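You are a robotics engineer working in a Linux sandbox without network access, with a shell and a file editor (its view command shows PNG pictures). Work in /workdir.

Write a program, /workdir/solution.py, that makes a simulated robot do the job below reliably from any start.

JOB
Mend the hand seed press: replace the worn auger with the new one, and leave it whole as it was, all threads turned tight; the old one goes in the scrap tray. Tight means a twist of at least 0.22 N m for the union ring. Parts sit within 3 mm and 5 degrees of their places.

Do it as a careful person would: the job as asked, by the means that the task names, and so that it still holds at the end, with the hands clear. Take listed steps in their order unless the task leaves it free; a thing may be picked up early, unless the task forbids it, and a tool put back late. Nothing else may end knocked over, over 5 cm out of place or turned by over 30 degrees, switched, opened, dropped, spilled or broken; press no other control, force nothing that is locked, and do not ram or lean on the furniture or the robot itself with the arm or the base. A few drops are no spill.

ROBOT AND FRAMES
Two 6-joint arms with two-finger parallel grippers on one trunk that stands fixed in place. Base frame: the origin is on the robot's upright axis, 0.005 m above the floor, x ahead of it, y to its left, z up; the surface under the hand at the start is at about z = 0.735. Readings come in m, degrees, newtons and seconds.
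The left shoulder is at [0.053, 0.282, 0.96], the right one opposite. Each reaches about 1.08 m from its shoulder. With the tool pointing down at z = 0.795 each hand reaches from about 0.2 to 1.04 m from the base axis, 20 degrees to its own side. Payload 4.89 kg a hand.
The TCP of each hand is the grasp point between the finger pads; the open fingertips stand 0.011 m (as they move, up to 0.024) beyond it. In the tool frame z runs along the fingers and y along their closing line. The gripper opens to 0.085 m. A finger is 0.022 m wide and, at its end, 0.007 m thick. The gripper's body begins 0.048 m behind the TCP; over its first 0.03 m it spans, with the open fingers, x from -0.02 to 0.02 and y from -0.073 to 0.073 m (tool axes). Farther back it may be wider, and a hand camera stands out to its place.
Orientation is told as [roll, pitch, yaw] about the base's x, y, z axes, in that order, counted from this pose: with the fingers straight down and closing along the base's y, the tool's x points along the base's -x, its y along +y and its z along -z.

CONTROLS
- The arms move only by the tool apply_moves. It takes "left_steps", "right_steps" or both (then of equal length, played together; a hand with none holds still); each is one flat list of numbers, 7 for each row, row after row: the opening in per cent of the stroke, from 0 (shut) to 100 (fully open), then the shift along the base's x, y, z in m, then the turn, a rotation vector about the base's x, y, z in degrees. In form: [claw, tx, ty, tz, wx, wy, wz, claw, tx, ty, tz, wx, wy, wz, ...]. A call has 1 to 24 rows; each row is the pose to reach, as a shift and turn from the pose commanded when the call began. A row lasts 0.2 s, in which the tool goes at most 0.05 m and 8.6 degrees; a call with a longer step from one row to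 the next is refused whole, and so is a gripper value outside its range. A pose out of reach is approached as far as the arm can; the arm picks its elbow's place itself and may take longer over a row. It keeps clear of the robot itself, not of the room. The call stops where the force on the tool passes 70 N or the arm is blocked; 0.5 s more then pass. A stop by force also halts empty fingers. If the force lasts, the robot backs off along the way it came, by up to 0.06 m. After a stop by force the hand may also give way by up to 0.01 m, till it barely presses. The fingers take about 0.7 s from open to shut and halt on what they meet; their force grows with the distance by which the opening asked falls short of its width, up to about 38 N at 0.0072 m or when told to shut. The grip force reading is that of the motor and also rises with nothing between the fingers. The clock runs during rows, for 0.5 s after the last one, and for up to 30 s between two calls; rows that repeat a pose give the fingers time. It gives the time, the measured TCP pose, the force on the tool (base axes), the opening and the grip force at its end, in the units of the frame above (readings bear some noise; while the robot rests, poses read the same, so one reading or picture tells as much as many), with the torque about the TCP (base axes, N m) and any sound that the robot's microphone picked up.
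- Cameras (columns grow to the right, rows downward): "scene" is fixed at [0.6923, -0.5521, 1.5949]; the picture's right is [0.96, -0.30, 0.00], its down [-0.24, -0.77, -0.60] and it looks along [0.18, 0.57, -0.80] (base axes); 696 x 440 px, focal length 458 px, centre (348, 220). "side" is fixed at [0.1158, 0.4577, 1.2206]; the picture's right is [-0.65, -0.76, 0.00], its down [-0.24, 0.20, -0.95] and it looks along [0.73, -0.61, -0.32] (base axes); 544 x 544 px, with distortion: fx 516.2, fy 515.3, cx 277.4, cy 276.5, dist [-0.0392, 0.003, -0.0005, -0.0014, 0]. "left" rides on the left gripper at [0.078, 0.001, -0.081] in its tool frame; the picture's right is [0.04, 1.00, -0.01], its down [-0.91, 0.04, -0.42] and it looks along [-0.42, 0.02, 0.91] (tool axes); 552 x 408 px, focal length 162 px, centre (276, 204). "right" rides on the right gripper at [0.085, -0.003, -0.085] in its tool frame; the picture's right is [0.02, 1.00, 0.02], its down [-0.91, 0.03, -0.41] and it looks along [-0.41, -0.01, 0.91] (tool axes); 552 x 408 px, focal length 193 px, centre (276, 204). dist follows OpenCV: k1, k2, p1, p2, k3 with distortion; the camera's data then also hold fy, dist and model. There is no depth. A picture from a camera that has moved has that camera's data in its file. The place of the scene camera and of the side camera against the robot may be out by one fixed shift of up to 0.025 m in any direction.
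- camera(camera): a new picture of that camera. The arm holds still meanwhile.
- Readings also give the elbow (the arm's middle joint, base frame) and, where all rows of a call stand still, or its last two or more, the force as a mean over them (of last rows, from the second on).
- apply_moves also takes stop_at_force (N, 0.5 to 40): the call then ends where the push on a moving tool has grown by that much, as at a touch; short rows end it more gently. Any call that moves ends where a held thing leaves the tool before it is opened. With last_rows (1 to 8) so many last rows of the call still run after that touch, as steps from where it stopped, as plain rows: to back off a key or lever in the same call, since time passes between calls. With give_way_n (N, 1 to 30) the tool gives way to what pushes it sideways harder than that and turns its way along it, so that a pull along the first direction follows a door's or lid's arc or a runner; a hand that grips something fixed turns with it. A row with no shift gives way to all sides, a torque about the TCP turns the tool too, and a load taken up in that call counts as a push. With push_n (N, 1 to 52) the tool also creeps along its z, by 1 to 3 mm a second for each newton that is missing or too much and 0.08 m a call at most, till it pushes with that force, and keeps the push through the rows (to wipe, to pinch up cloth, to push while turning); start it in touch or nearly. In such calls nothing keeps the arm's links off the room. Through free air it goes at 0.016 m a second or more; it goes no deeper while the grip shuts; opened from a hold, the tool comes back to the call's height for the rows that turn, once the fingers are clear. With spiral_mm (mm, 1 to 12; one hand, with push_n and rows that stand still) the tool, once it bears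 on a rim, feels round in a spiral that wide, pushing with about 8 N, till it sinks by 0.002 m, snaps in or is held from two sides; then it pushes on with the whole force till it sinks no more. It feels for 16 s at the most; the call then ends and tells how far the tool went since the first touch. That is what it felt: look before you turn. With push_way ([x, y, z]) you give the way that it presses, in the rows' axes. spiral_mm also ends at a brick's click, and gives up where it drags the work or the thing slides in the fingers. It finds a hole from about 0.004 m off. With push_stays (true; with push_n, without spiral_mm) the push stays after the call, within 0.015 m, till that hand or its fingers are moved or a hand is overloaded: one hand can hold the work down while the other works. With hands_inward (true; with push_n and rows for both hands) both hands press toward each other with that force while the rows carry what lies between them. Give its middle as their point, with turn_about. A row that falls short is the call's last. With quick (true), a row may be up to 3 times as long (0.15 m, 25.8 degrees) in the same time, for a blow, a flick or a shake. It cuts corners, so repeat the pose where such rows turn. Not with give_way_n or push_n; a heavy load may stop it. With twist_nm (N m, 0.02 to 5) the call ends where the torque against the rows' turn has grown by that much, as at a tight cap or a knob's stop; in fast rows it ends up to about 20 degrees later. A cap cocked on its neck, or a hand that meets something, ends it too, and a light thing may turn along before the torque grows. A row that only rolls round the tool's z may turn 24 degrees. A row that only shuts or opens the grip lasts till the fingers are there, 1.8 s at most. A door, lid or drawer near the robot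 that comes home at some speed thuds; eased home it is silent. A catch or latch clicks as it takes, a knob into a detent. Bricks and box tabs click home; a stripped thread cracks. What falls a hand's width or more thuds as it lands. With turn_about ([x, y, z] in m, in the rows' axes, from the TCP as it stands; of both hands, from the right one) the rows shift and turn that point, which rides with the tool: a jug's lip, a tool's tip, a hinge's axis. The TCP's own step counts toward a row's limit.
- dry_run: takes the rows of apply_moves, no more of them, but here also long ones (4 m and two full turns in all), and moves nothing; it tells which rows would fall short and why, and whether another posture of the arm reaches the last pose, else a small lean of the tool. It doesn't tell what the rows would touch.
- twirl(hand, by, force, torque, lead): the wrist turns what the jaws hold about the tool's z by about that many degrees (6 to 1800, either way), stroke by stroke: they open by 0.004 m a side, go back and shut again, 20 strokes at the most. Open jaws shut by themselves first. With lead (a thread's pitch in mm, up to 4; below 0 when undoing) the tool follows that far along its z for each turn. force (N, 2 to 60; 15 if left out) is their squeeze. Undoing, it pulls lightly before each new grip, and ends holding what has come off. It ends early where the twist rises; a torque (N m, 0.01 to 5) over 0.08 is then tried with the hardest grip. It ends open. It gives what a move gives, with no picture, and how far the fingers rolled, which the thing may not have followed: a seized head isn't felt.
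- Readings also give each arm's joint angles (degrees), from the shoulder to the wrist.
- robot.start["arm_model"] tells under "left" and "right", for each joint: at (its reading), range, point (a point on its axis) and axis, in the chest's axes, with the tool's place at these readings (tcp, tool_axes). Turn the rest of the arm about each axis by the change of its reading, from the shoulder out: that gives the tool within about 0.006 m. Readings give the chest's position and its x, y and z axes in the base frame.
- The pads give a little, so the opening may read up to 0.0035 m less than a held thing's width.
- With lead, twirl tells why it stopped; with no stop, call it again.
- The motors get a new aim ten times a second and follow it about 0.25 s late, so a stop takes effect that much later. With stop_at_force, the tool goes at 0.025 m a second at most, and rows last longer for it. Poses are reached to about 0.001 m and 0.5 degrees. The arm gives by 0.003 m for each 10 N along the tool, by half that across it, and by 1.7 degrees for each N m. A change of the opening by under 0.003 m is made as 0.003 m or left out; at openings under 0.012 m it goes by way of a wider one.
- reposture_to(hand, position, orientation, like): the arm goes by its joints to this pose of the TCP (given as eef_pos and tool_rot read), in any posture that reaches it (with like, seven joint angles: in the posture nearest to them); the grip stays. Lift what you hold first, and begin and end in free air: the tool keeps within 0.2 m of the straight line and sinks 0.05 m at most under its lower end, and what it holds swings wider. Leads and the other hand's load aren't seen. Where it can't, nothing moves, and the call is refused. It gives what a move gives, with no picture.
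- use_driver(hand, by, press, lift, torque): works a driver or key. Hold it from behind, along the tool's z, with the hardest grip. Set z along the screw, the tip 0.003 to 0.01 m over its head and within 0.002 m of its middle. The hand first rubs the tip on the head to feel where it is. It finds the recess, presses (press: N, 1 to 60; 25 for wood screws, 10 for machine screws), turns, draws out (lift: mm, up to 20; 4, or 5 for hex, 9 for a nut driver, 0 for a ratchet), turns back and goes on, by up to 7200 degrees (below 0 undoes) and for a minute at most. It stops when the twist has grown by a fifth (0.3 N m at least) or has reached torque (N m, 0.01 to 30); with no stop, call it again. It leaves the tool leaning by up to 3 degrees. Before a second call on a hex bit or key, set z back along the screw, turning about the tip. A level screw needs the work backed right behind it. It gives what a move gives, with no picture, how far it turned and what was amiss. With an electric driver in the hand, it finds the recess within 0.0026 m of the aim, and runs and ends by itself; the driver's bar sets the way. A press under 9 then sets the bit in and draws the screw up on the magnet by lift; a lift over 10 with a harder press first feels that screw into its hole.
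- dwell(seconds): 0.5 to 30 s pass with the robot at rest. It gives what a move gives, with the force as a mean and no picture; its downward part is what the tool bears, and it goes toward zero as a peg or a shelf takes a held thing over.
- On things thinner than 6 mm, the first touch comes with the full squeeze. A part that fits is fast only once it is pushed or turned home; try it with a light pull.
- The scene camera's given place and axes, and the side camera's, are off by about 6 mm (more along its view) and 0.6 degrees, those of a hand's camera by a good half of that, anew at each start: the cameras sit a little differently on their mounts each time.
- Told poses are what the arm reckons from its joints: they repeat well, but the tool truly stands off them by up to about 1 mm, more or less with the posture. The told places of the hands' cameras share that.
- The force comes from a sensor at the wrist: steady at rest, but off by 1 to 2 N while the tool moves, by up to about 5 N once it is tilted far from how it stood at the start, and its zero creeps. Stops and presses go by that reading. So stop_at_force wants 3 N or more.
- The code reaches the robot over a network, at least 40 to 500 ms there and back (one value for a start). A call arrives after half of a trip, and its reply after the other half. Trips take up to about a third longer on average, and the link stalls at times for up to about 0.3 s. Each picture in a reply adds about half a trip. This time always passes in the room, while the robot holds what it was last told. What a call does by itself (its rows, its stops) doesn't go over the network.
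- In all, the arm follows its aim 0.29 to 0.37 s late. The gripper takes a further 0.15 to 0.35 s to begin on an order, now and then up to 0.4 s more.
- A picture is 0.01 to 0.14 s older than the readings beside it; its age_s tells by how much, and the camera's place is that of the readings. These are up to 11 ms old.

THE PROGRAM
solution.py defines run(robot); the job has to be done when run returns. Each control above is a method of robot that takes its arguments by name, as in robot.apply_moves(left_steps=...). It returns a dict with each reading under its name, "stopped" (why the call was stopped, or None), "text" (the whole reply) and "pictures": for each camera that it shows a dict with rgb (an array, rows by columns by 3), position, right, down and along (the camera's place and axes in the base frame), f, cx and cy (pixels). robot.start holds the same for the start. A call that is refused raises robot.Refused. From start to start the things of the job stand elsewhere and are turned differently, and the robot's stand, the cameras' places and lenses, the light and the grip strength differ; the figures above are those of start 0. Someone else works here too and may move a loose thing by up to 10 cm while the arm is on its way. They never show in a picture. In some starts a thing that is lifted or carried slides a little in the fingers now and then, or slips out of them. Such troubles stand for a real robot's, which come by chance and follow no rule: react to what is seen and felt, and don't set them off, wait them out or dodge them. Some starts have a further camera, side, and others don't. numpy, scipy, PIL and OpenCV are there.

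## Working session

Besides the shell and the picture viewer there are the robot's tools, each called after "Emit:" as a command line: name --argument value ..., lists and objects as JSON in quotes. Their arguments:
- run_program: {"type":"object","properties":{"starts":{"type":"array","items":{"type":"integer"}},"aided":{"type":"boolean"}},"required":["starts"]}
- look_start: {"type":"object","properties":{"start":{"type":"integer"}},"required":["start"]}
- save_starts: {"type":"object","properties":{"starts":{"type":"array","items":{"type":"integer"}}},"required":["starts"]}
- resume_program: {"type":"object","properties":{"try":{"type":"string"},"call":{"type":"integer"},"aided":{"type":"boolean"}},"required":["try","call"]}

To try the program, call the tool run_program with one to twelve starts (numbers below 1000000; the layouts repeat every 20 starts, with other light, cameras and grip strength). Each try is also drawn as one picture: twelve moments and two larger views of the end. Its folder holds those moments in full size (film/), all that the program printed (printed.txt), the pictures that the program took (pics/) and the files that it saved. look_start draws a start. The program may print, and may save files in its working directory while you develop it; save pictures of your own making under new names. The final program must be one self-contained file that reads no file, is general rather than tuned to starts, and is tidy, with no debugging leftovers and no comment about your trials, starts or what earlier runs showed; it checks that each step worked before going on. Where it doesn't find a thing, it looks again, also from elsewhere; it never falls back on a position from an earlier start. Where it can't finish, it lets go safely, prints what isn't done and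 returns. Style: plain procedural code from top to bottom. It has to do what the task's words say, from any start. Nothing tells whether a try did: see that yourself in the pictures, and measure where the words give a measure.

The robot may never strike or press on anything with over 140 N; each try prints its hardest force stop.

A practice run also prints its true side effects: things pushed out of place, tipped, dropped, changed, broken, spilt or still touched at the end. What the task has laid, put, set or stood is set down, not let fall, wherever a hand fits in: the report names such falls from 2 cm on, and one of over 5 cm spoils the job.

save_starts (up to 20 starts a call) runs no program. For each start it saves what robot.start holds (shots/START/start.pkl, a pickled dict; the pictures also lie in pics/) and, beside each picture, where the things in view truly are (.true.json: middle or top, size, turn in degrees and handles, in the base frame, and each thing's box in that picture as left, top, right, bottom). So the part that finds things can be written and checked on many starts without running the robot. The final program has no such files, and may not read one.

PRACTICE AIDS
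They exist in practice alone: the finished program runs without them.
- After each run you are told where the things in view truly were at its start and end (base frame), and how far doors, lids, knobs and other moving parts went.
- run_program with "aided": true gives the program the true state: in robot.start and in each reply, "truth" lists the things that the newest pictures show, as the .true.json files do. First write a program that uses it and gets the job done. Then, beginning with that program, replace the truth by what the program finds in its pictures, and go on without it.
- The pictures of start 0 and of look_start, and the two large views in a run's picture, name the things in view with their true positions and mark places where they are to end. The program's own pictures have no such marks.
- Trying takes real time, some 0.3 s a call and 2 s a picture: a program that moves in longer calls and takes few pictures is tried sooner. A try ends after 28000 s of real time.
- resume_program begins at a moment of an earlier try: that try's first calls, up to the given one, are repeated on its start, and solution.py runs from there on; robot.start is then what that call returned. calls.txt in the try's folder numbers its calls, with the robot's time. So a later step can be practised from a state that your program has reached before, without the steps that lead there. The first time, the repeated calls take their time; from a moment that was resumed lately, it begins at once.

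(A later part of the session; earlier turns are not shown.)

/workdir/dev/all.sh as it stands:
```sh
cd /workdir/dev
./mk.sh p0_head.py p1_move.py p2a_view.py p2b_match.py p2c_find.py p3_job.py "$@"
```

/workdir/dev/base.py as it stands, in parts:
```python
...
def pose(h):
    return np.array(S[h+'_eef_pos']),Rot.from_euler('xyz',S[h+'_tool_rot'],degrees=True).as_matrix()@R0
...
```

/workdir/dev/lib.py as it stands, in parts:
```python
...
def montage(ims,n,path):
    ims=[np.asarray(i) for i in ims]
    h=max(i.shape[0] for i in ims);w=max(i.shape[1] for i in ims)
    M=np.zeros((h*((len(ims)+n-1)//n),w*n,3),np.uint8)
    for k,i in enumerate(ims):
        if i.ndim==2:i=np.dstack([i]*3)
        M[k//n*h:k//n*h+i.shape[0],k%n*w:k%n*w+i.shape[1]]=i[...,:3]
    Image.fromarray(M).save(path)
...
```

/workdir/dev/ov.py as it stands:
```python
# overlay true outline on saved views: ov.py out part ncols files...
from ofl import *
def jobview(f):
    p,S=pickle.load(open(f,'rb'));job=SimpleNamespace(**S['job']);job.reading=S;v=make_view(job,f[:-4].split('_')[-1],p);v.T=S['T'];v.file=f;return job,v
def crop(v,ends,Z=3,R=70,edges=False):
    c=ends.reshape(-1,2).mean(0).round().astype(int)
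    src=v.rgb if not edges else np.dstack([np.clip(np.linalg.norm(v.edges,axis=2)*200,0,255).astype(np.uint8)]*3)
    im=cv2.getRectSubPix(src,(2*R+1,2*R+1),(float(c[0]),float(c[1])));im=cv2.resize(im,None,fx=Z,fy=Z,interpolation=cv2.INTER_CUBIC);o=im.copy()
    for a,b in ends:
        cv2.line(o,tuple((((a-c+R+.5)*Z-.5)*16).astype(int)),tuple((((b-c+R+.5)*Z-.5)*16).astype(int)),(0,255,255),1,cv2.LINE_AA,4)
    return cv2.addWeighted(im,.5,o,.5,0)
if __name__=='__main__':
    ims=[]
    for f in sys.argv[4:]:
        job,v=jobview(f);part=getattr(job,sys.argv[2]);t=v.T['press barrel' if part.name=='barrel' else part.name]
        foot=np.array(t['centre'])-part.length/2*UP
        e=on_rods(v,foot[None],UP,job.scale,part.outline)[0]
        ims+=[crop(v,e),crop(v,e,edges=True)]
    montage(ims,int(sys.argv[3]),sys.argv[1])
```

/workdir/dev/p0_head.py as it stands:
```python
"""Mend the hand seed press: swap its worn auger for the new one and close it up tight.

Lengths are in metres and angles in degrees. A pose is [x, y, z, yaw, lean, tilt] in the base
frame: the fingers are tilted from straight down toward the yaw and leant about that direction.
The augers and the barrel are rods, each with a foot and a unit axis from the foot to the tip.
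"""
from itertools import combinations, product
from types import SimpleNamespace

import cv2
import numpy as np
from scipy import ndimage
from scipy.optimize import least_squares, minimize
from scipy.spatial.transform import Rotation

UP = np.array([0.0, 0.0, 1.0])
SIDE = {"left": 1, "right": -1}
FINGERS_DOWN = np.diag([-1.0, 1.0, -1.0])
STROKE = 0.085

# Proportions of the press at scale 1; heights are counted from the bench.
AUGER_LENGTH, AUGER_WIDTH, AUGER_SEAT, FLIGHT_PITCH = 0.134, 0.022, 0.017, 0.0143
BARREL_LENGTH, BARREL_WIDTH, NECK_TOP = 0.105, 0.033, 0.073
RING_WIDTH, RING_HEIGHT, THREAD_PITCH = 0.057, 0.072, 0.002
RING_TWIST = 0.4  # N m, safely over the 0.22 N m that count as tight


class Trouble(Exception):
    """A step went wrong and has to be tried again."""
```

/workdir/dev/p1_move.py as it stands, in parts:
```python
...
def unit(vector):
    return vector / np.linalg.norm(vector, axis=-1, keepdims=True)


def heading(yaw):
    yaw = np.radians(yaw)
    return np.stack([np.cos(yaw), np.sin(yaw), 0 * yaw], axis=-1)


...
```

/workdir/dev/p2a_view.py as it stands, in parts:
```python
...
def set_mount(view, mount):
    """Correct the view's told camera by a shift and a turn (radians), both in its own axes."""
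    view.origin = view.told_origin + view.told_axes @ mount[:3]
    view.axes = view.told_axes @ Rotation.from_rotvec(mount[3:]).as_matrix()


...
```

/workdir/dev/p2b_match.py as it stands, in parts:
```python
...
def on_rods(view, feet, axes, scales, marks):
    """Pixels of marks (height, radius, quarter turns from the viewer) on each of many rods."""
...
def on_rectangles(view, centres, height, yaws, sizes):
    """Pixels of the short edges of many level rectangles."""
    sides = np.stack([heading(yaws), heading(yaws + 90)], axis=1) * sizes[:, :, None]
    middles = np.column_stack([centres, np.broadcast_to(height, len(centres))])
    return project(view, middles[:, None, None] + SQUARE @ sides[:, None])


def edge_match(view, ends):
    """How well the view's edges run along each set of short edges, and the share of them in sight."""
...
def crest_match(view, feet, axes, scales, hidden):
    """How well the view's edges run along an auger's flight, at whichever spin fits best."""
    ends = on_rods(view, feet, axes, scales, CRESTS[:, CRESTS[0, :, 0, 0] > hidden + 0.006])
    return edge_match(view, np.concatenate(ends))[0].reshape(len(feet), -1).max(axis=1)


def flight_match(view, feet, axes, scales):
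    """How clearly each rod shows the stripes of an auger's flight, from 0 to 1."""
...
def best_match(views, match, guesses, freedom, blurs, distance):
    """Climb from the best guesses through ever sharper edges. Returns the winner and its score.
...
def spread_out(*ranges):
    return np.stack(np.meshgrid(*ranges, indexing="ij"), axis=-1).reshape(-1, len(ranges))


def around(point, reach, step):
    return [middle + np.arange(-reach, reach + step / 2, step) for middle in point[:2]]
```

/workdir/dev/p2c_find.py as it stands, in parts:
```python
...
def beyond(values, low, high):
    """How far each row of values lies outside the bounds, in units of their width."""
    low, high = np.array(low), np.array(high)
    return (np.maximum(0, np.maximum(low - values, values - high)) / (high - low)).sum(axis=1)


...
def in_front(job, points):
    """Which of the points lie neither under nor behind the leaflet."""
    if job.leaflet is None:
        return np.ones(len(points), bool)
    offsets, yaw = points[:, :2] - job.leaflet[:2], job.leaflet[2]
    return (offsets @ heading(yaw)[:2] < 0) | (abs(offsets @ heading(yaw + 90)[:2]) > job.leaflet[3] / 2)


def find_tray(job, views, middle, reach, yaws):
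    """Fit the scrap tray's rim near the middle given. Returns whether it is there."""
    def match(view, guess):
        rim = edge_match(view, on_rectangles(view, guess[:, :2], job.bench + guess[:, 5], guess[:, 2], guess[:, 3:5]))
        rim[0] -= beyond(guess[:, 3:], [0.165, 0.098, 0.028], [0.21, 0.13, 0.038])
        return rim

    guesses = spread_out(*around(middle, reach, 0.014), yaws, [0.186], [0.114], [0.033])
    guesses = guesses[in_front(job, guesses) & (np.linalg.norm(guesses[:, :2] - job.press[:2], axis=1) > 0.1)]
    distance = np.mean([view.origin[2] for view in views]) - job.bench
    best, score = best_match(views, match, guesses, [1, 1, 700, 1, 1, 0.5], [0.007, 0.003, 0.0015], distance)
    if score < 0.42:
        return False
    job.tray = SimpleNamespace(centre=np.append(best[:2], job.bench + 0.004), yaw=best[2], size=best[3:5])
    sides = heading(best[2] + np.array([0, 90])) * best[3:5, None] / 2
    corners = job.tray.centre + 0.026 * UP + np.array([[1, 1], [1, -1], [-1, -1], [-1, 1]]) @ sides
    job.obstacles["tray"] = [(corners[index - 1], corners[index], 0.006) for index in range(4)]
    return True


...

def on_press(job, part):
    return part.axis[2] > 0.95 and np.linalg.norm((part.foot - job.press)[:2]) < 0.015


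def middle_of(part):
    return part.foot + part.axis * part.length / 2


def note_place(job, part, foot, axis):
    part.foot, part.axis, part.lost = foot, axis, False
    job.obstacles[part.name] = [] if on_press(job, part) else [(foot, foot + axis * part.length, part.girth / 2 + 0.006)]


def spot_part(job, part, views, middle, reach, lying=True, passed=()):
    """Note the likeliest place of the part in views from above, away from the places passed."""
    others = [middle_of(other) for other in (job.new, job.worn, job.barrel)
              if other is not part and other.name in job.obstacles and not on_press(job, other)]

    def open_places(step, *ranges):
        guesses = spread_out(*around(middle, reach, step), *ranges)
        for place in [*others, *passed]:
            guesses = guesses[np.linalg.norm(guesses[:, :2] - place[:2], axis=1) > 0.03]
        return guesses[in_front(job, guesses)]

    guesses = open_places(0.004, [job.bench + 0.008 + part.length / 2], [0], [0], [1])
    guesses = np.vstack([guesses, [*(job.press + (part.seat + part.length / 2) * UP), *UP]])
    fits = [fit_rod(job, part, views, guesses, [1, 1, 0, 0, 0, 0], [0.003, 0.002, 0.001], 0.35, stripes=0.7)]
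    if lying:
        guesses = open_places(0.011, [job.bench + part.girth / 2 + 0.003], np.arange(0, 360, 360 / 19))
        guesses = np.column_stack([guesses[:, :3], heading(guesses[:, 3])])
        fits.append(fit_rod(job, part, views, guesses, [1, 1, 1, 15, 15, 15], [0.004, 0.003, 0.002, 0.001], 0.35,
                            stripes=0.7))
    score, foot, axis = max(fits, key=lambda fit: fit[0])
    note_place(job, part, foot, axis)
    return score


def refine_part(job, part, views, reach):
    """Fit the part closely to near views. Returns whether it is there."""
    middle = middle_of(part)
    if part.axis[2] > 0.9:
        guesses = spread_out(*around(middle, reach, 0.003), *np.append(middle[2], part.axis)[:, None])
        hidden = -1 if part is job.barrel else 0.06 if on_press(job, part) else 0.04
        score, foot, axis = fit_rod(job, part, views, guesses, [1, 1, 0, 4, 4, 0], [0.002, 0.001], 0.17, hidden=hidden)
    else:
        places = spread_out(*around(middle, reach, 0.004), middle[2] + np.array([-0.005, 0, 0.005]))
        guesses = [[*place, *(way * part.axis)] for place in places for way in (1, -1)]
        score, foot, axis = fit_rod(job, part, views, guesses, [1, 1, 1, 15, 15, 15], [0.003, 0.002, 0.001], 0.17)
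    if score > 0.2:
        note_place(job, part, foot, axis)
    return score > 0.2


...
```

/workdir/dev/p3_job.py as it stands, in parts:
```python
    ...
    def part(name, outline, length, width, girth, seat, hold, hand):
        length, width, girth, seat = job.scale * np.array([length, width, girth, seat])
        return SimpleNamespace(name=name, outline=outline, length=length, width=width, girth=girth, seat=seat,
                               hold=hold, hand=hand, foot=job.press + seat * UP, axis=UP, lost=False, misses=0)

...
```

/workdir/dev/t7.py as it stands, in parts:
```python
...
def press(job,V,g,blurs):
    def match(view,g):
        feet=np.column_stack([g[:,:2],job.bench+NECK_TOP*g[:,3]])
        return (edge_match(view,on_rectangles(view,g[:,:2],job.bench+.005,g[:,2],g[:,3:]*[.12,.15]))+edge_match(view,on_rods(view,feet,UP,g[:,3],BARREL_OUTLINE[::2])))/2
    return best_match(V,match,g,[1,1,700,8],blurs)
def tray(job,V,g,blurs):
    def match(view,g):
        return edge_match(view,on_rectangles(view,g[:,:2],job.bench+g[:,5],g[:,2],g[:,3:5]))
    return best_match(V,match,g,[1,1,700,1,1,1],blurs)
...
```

```bash
cd /workdir/dev; python - <<'E'
s=open('p2c_find.py').read()
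a=s.index('def find_tray');b=s.index('def on_press')
s=s[:a]+'''def find_tray(job, views):
    """Fit the scrap tray's rim, round its last place if it was seen before. Returns whether it is there."""
    def match(view, guess):
        rim = edge_match(view, on_rectangles(view, guess[:, :2], job.bench + guess[:, 5], guess[:, 2], guess[:, 3:5]))
        rim[0] -= beyond(guess[:, 3:], [0.165, 0.098, 0.028], [0.21, 0.13, 0.038])
        return rim

    middle, reach, size, sizing, enough = job.press, 0.42, [0.186, 0.114, 0.033], [1, 1, 0.5], 0.42
    if job.tray:
        middle, reach, size, sizing, enough = job.tray.centre, 0.14, job.tray.size, [0, 0, 0], 0.35
    guesses = spread_out(*around(middle, reach, 0.014), np.arange(-180, 0, 10), *np.vstack(size))
    guesses = guesses[in_front(job, guesses) & (np.linalg.norm(guesses[:, :2] - job.press[:2], axis=1) > 0.1)]
    distance = np.mean([view.origin[2] for view in views]) - job.bench
    best, score = best_match(views, match, guesses, [1, 1, 700, *sizing], [0.007, 0.003, 0.0015], distance)
    if score < enough:
        return False
    job.tray = SimpleNamespace(centre=np.append(best[:2], job.bench + 0.004), yaw=best[2], size=best[3:])
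    sides = heading(best[2] + np.array([0, 90])) * best[3:5, None] / 2
    corners = job.tray.centre + 0.026 * UP + np.array([[1, 1], [1, -1], [-1, -1], [-1, 1]]) @ sides
    job.obstacles["tray"] = [(corners[index - 1], corners[index], 0.006) for index in range(4)]
    return True


def rod_match(job, part, view, feet, axes, hidden=-1.0, far=False):
    """edge_match for the part above the hidden height; an auger's flight counts too."""
    outline = part.outline[part.outline[:, 0, 0] > hidden]
    result = edge_match(view, on_rods(view, feet, axes, job.scale, outline[::2 if far else 1]))
    if far and part is not job.barrel:
        result[0] += 0.7 * flight_match(view, feet, axes, job.scale)
    elif part is job.new:
        result[0] = 0.5 * result[0] + 0.9 * crest_match(view, feet, axes, job.scale, hidden)
    return result


def fit_rod(job, part, views, guesses, freedom, blurs, distance, **look):
    """Fit the part, upright or level for choice, from guesses of its middle and axis.

    Returns its score, foot and axis.
    """
    def match(view, guess):
        axes = unit(guess[:, 3:])
        result = rod_match(job, part, view, guess[:, :3] - axes * part.length / 2, axes, **look)
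        result[0] -= 0.008 * np.log1p(4000 * axes[:, 2] ** 2 * (1 - axes[:, 2] ** 2))
        return result

    best, score = best_match(views, match, guesses, freedom, blurs, distance)
    return score, best[:3] - unit(best[3:]) * part.length / 2, unit(best[3:])


'''+s[b:]
s=s.replace("0.35, stripes=0.7)]","0.35, far=True)]").replace("0.35,\n                            stripes=0.7))","0.35,\n                            far=True))")
s=s.replace('''        guesses = spread_out(*around(middle, reach, 0.003), *np.append(middle[2], part.axis)[:, None])
        hidden = -1 if part is job.barrel else 0.06 if on_press(job, part) else 0.04
        score, foot, axis = fit_rod(job, part, views, guesses, [1, 1, 0, 4, 4, 0], [0.002, 0.001], 0.17, hidden=hidden)''','''        guesses = spread_out(*around(middle, reach, 0.003), *np.vstack([middle[2], *part.axis]))
        hidden = 0.015 if part is job.barrel else 0.06 if on_press(job, part) else 0.04
        score, foot, axis = fit_rod(job, part, views, guesses, [1, 1, 0, 5, 5, 0], [0.002, 0.001], 0.17, hidden=hidden)''')
s=s.replace("job.bench + 0.008 + part.length / 2","job.bench + 0.009 + part.length / 2")
open('p2c_find.py','w').write(s)
E
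cat > t12.py <<'E'
from ov import *
import ofl,copy
bm=ofl.best_match;SC=[]
def b2(*a,**k): r=bm(*a,**k);SC.append(r[1]);return r
ofl.best_match=b2
R={}
for run in sorted(glob.glob('/workdir/runs/01[56]_*'))[int(sys.argv[1])::2]:
    F=sorted(glob.glob(run+'/x*'));I=[i for i,f in enumerate(F) if '_take_' in f];o=run[-2:]
    if run.endswith('t8'): I=I[1:]
    for i,name in zip(I,['barrel','worn','new']):
        job,_=jobview(F[i-3]);V=[jobview(f)[1] for f in F[i-3:i+1]];part=getattr(job,name);f0=part.foot.copy()
        c=np.array(V[3].T['press barrel' if name=='barrel' else part.name]['centre']);h=heading(V[3].pose[3])
        refine_part(job,part,V[:3],.018);s1=SC[-1];refine_part(job,part,V+V[3:],.003);s2=SC[-1];e=middle_of(part)-c;t=np.degrees(np.arccos(part.axis[2]))
        fl=np.mean([flight_match(v,part.foot[None],part.axis[None],job.scale)[0] for v in V[:3]])
        fs=[]
        for a in (0,90,180,270):
            note_place(job,part,f0+.05*heading(V[3].pose[3]+a),UP);refine_part(job,part,V[:3],.018);fs.append(SC[-1])
        r=[e@h*1000,e@np.cross(UP,h)*1000,t,s1,s2,fl,max(fs)];R.setdefault(name,[]).append(r)
        o+=' | %4.1f %4.1f t%.1f %.2f %.2f f%.2f /%.2f'%tuple(r)
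    f=glob.glob(run+'/x*remove_worn*')[0];job,v=jobview(f);S=[jobview(g)[1] for g in F[:8]]
    for u in S:set_mount(u,job.mount[u.hand])
    job.tray=None;find_tray(job,S);t0=job.tray;ok=find_tray(job,[v]);o+=' | tray %.2f %s'%(SC[-1],np.round((job.tray.centre-v.T['scrap']['top'])[:2]*1000))
    print(o,flush=True)
E
export OMP_NUM_THREADS=1; (python t12.py 0 > o0.txt 2>&1 & python t12.py 1 > o1.txt 2>&1; wait); cat o0.txt o1.txt
```

```text
t1 |  0.8  0.7 t0.2 0.35 0.31 f0.25 /0.16 |  0.0  0.9 t0.4 0.48 0.43 f0.44 /0.22 |  0.3 -1.0 t0.4 0.29 0.29 f0.41 /0.18 | tray 0.43 [ 1. -0.]
t0 |  0.2 -0.0 t0.1 0.38 0.38 f0.20 /0.18 | -0.7  0.0 t0.1 0.51 0.47 f0.44 /0.30 | -0.6 -1.4 t0.2 0.34 0.36 f0.44 /0.16 | tray 0.43 [ 2. -2.]
12 | -0.4  0.1 t0.4 0.36 0.33 f0.20 /0.17 | -0.1 -1.0 t0.3 0.44 0.41 f0.39 /0.36 |  0.3 -0.8 t0.2 0.27 0.26 f0.30 /0.21 | tray 0.47 [0. 0.]
21 |  0.0  1.3 t0.2 0.38 0.34 f0.31 /0.22 |  0.3  1.1 t0.3 0.52 0.45 f0.45 /0.32 | -1.5 -0.1 t0.9 0.33 0.30 f0.41 /0.22 | tray 0.50 [-1. -0.]
25 | -0.1  0.2 t0.3 0.38 0.38 f0.25 /0.16 | -0.5 -0.0 t0.2 0.47 0.41 f0.46 /0.29 | -1.5 -0.7 t0.3 0.33 0.32 f0.46 /0.18 | tray 0.48 [-0. -0.]
30 |  0.5 -0.6 t0.1 0.30 0.31 f0.24 /0.18 | -1.0  0.1 t0.1 0.48 0.42 f0.48 /0.28 | -2.2 -1.1 t0.6 0.35 0.32 f0.45 /0.16 | tray 0.40 [-3. 14.]
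t6 |  0.5 -1.2 t0.2 0.31 0.34 f0.26 /0.17 |  0.6 -1.5 t0.1 0.45 0.43 f0.45 /0.33 |  0.5 -1.3 t0.2 0.32 0.36 f0.43 /0.27 | tray 0.44 [0. 1.]
t5 |  0.1  0.7 t0.3 0.32 0.36 f0.30 /0.14 | -0.1  0.6 t0.1 0.49 0.44 f0.50 /0.36 | -1.1 -0.5 t0.2 0.35 0.34 f0.51 /0.16 | tray 0.36 [-9. -7.]
10 | -1.0 -0.5 t0.3 0.39 0.39 f0.29 /0.17 | -0.2  0.1 t0.2 0.49 0.46 f0.45 /0.33 | -0.1 -1.3 t0.6 0.37 0.36 f0.41 /0.18 | tray 0.34 [ 0. -1.]
14 |  1.1  1.1 t0.0 0.33 0.37 f0.26 /0.18 | -0.2  0.6 t0.4 0.47 0.40 f0.49 /0.26 | -0.9  0.3 t0.5 0.27 0.26 f0.47 /0.16 | tray 0.36 [2. 0.]
24 |  1.0  0.1 t0.2 0.33 0.34 f0.22 /0.20 | -0.4 -0.3 t0.1 0.52 0.44 f0.36 /0.23 | -0.2 -0.9 t0.2 0.29 0.32 f0.38 /0.14 | tray 0.48 [-1. -1.]
t3 |  0.4 -0.5 t0.5 0.31 0.35 f0.25 /0.20 |  0.8  0.8 t0.1 0.51 0.47 f0.48 /0.27 | -0.7  0.7 t0.5 0.31 0.34 f0.47 /0.19 | tray 0.33 [-3.  3.]
31 |  0.1  0.7 t0.1 0.32 0.32 f0.25 /0.14 |  0.0  0.6 t0.2 0.43 0.40 f0.50 /0.23 |  1.0 -0.2 t0.2 0.29 0.28 f0.45 /0.17 | tray 0.31 [0. 1.]
t8 |  0.9  0.8 t0.2 0.35 0.41 f0.27 /0.12 | -1.1  0.3 t0.2 0.51 0.47 f0.44 /0.18 | tray 0.52 [1. 1.]
```

```bash
cd /workdir/dev; cat > t13.py <<'E'
from ov import *
import ofl,copy
def per(job,part,V,G):
    hidden=.015 if part is job.barrel else .06 if part is job.worn else .04
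    s,foot,axis=fit_rod(job,part,V,G,[1,1,0,5,5,0],[.002,.001],.17,hidden=hidden)
    e=np.array([rod_match(job,part,v,foot[None],axis[None],hidden)[0,0] for v in V]);f=np.array([flight_match(v,foot[None],axis[None],job.scale)[0] for v in V])*(part is not job.barrel)
    return [s,e.min(),(e+.5*f).mean(),(e+.5*f).min(),(e.mean()+e.min())/2,((e+.5*f).mean()+(e+.5*f).min())/2]
R={};ims=[]
for run in sorted(glob.glob('/workdir/runs/01[56]_*'))[int(sys.argv[1])::2]:
    F=sorted(glob.glob(run+'/x*'));I=[i for i,f in enumerate(F) if '_take_' in f];o=run[-2:]
    if run.endswith('t8'): I=I[1:]
    for i,name in zip(I,['barrel','worn','new']):
        job,_=jobview(F[i-3]);V=[jobview(f)[1] for f in F[i-3:i]];part=getattr(job,name);c=middle_of(part)
        G=lambda c:spread_out(*around(c,.018,.003),[c[2]],[0],[0],[1])
        R.setdefault(name+'T',[]).append(per(job,part,V,G(c)))
        for a in (0,60,120,180,240,300): R.setdefault(name+'F',[]).append(per(job,part,V,G(c+.05*heading(V[2].pose[3]+a))))
    f=glob.glob(run+'/x*remove_worn*')[0];job,v=jobview(f);ims.append(v.rgb)
for k in R: print(k,np.min(R[k],0),np.max(R[k],0))
if sys.argv[1]=='1': montage(ims[:6],3,'a.png')
E
export OMP_NUM_THREADS=1; (python t13.py 0 > o0.txt 2>&1 & python t13.py 1 > o1.txt 2>&1; wait); cat o0.txt o1.txt | sort
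```

```text
barrelF [ 0.052 -0.044  0.054 -0.044  0.029  0.029] [0.215 0.164 0.217 0.164 0.19  0.19 ]
barrelF [ 0.069 -0.022  0.07  -0.022  0.025  0.025] [0.203 0.119 0.204 0.119 0.148 0.148]
barrelT [0.295 0.226 0.295 0.226 0.261 0.261] [0.385 0.315 0.386 0.315 0.35  0.35 ]
barrelT [0.314 0.217 0.315 0.217 0.266 0.266] [0.393 0.291 0.394 0.291 0.342 0.342]
newF [0.1   0.014 0.159 0.063 0.06  0.126] [0.191 0.164 0.302 0.29  0.175 0.295]
newF [0.108 0.013 0.18  0.041 0.059 0.117] [0.268 0.217 0.376 0.346 0.243 0.361]
newT [0.265 0.25  0.421 0.399 0.258 0.41 ] [0.348 0.331 0.564 0.536 0.34  0.548]
newT [0.272 0.262 0.484 0.468 0.267 0.476] [0.369 0.357 0.587 0.545 0.364 0.562]
wornF [ 0.088 -0.034  0.152  0.056  0.036  0.129] [0.374 0.242 0.445 0.336 0.301 0.382]
wornF [ 0.097 -0.079  0.132 -0.011  0.029  0.096] [0.374 0.229 0.459 0.334 0.287 0.381]
wornT [0.434 0.344 0.689 0.558 0.39  0.623] [0.516 0.479 0.75  0.693 0.498 0.713]
wornT [0.439 0.338 0.645 0.543 0.39  0.594] [0.516 0.459 0.741 0.686 0.488 0.704]
```

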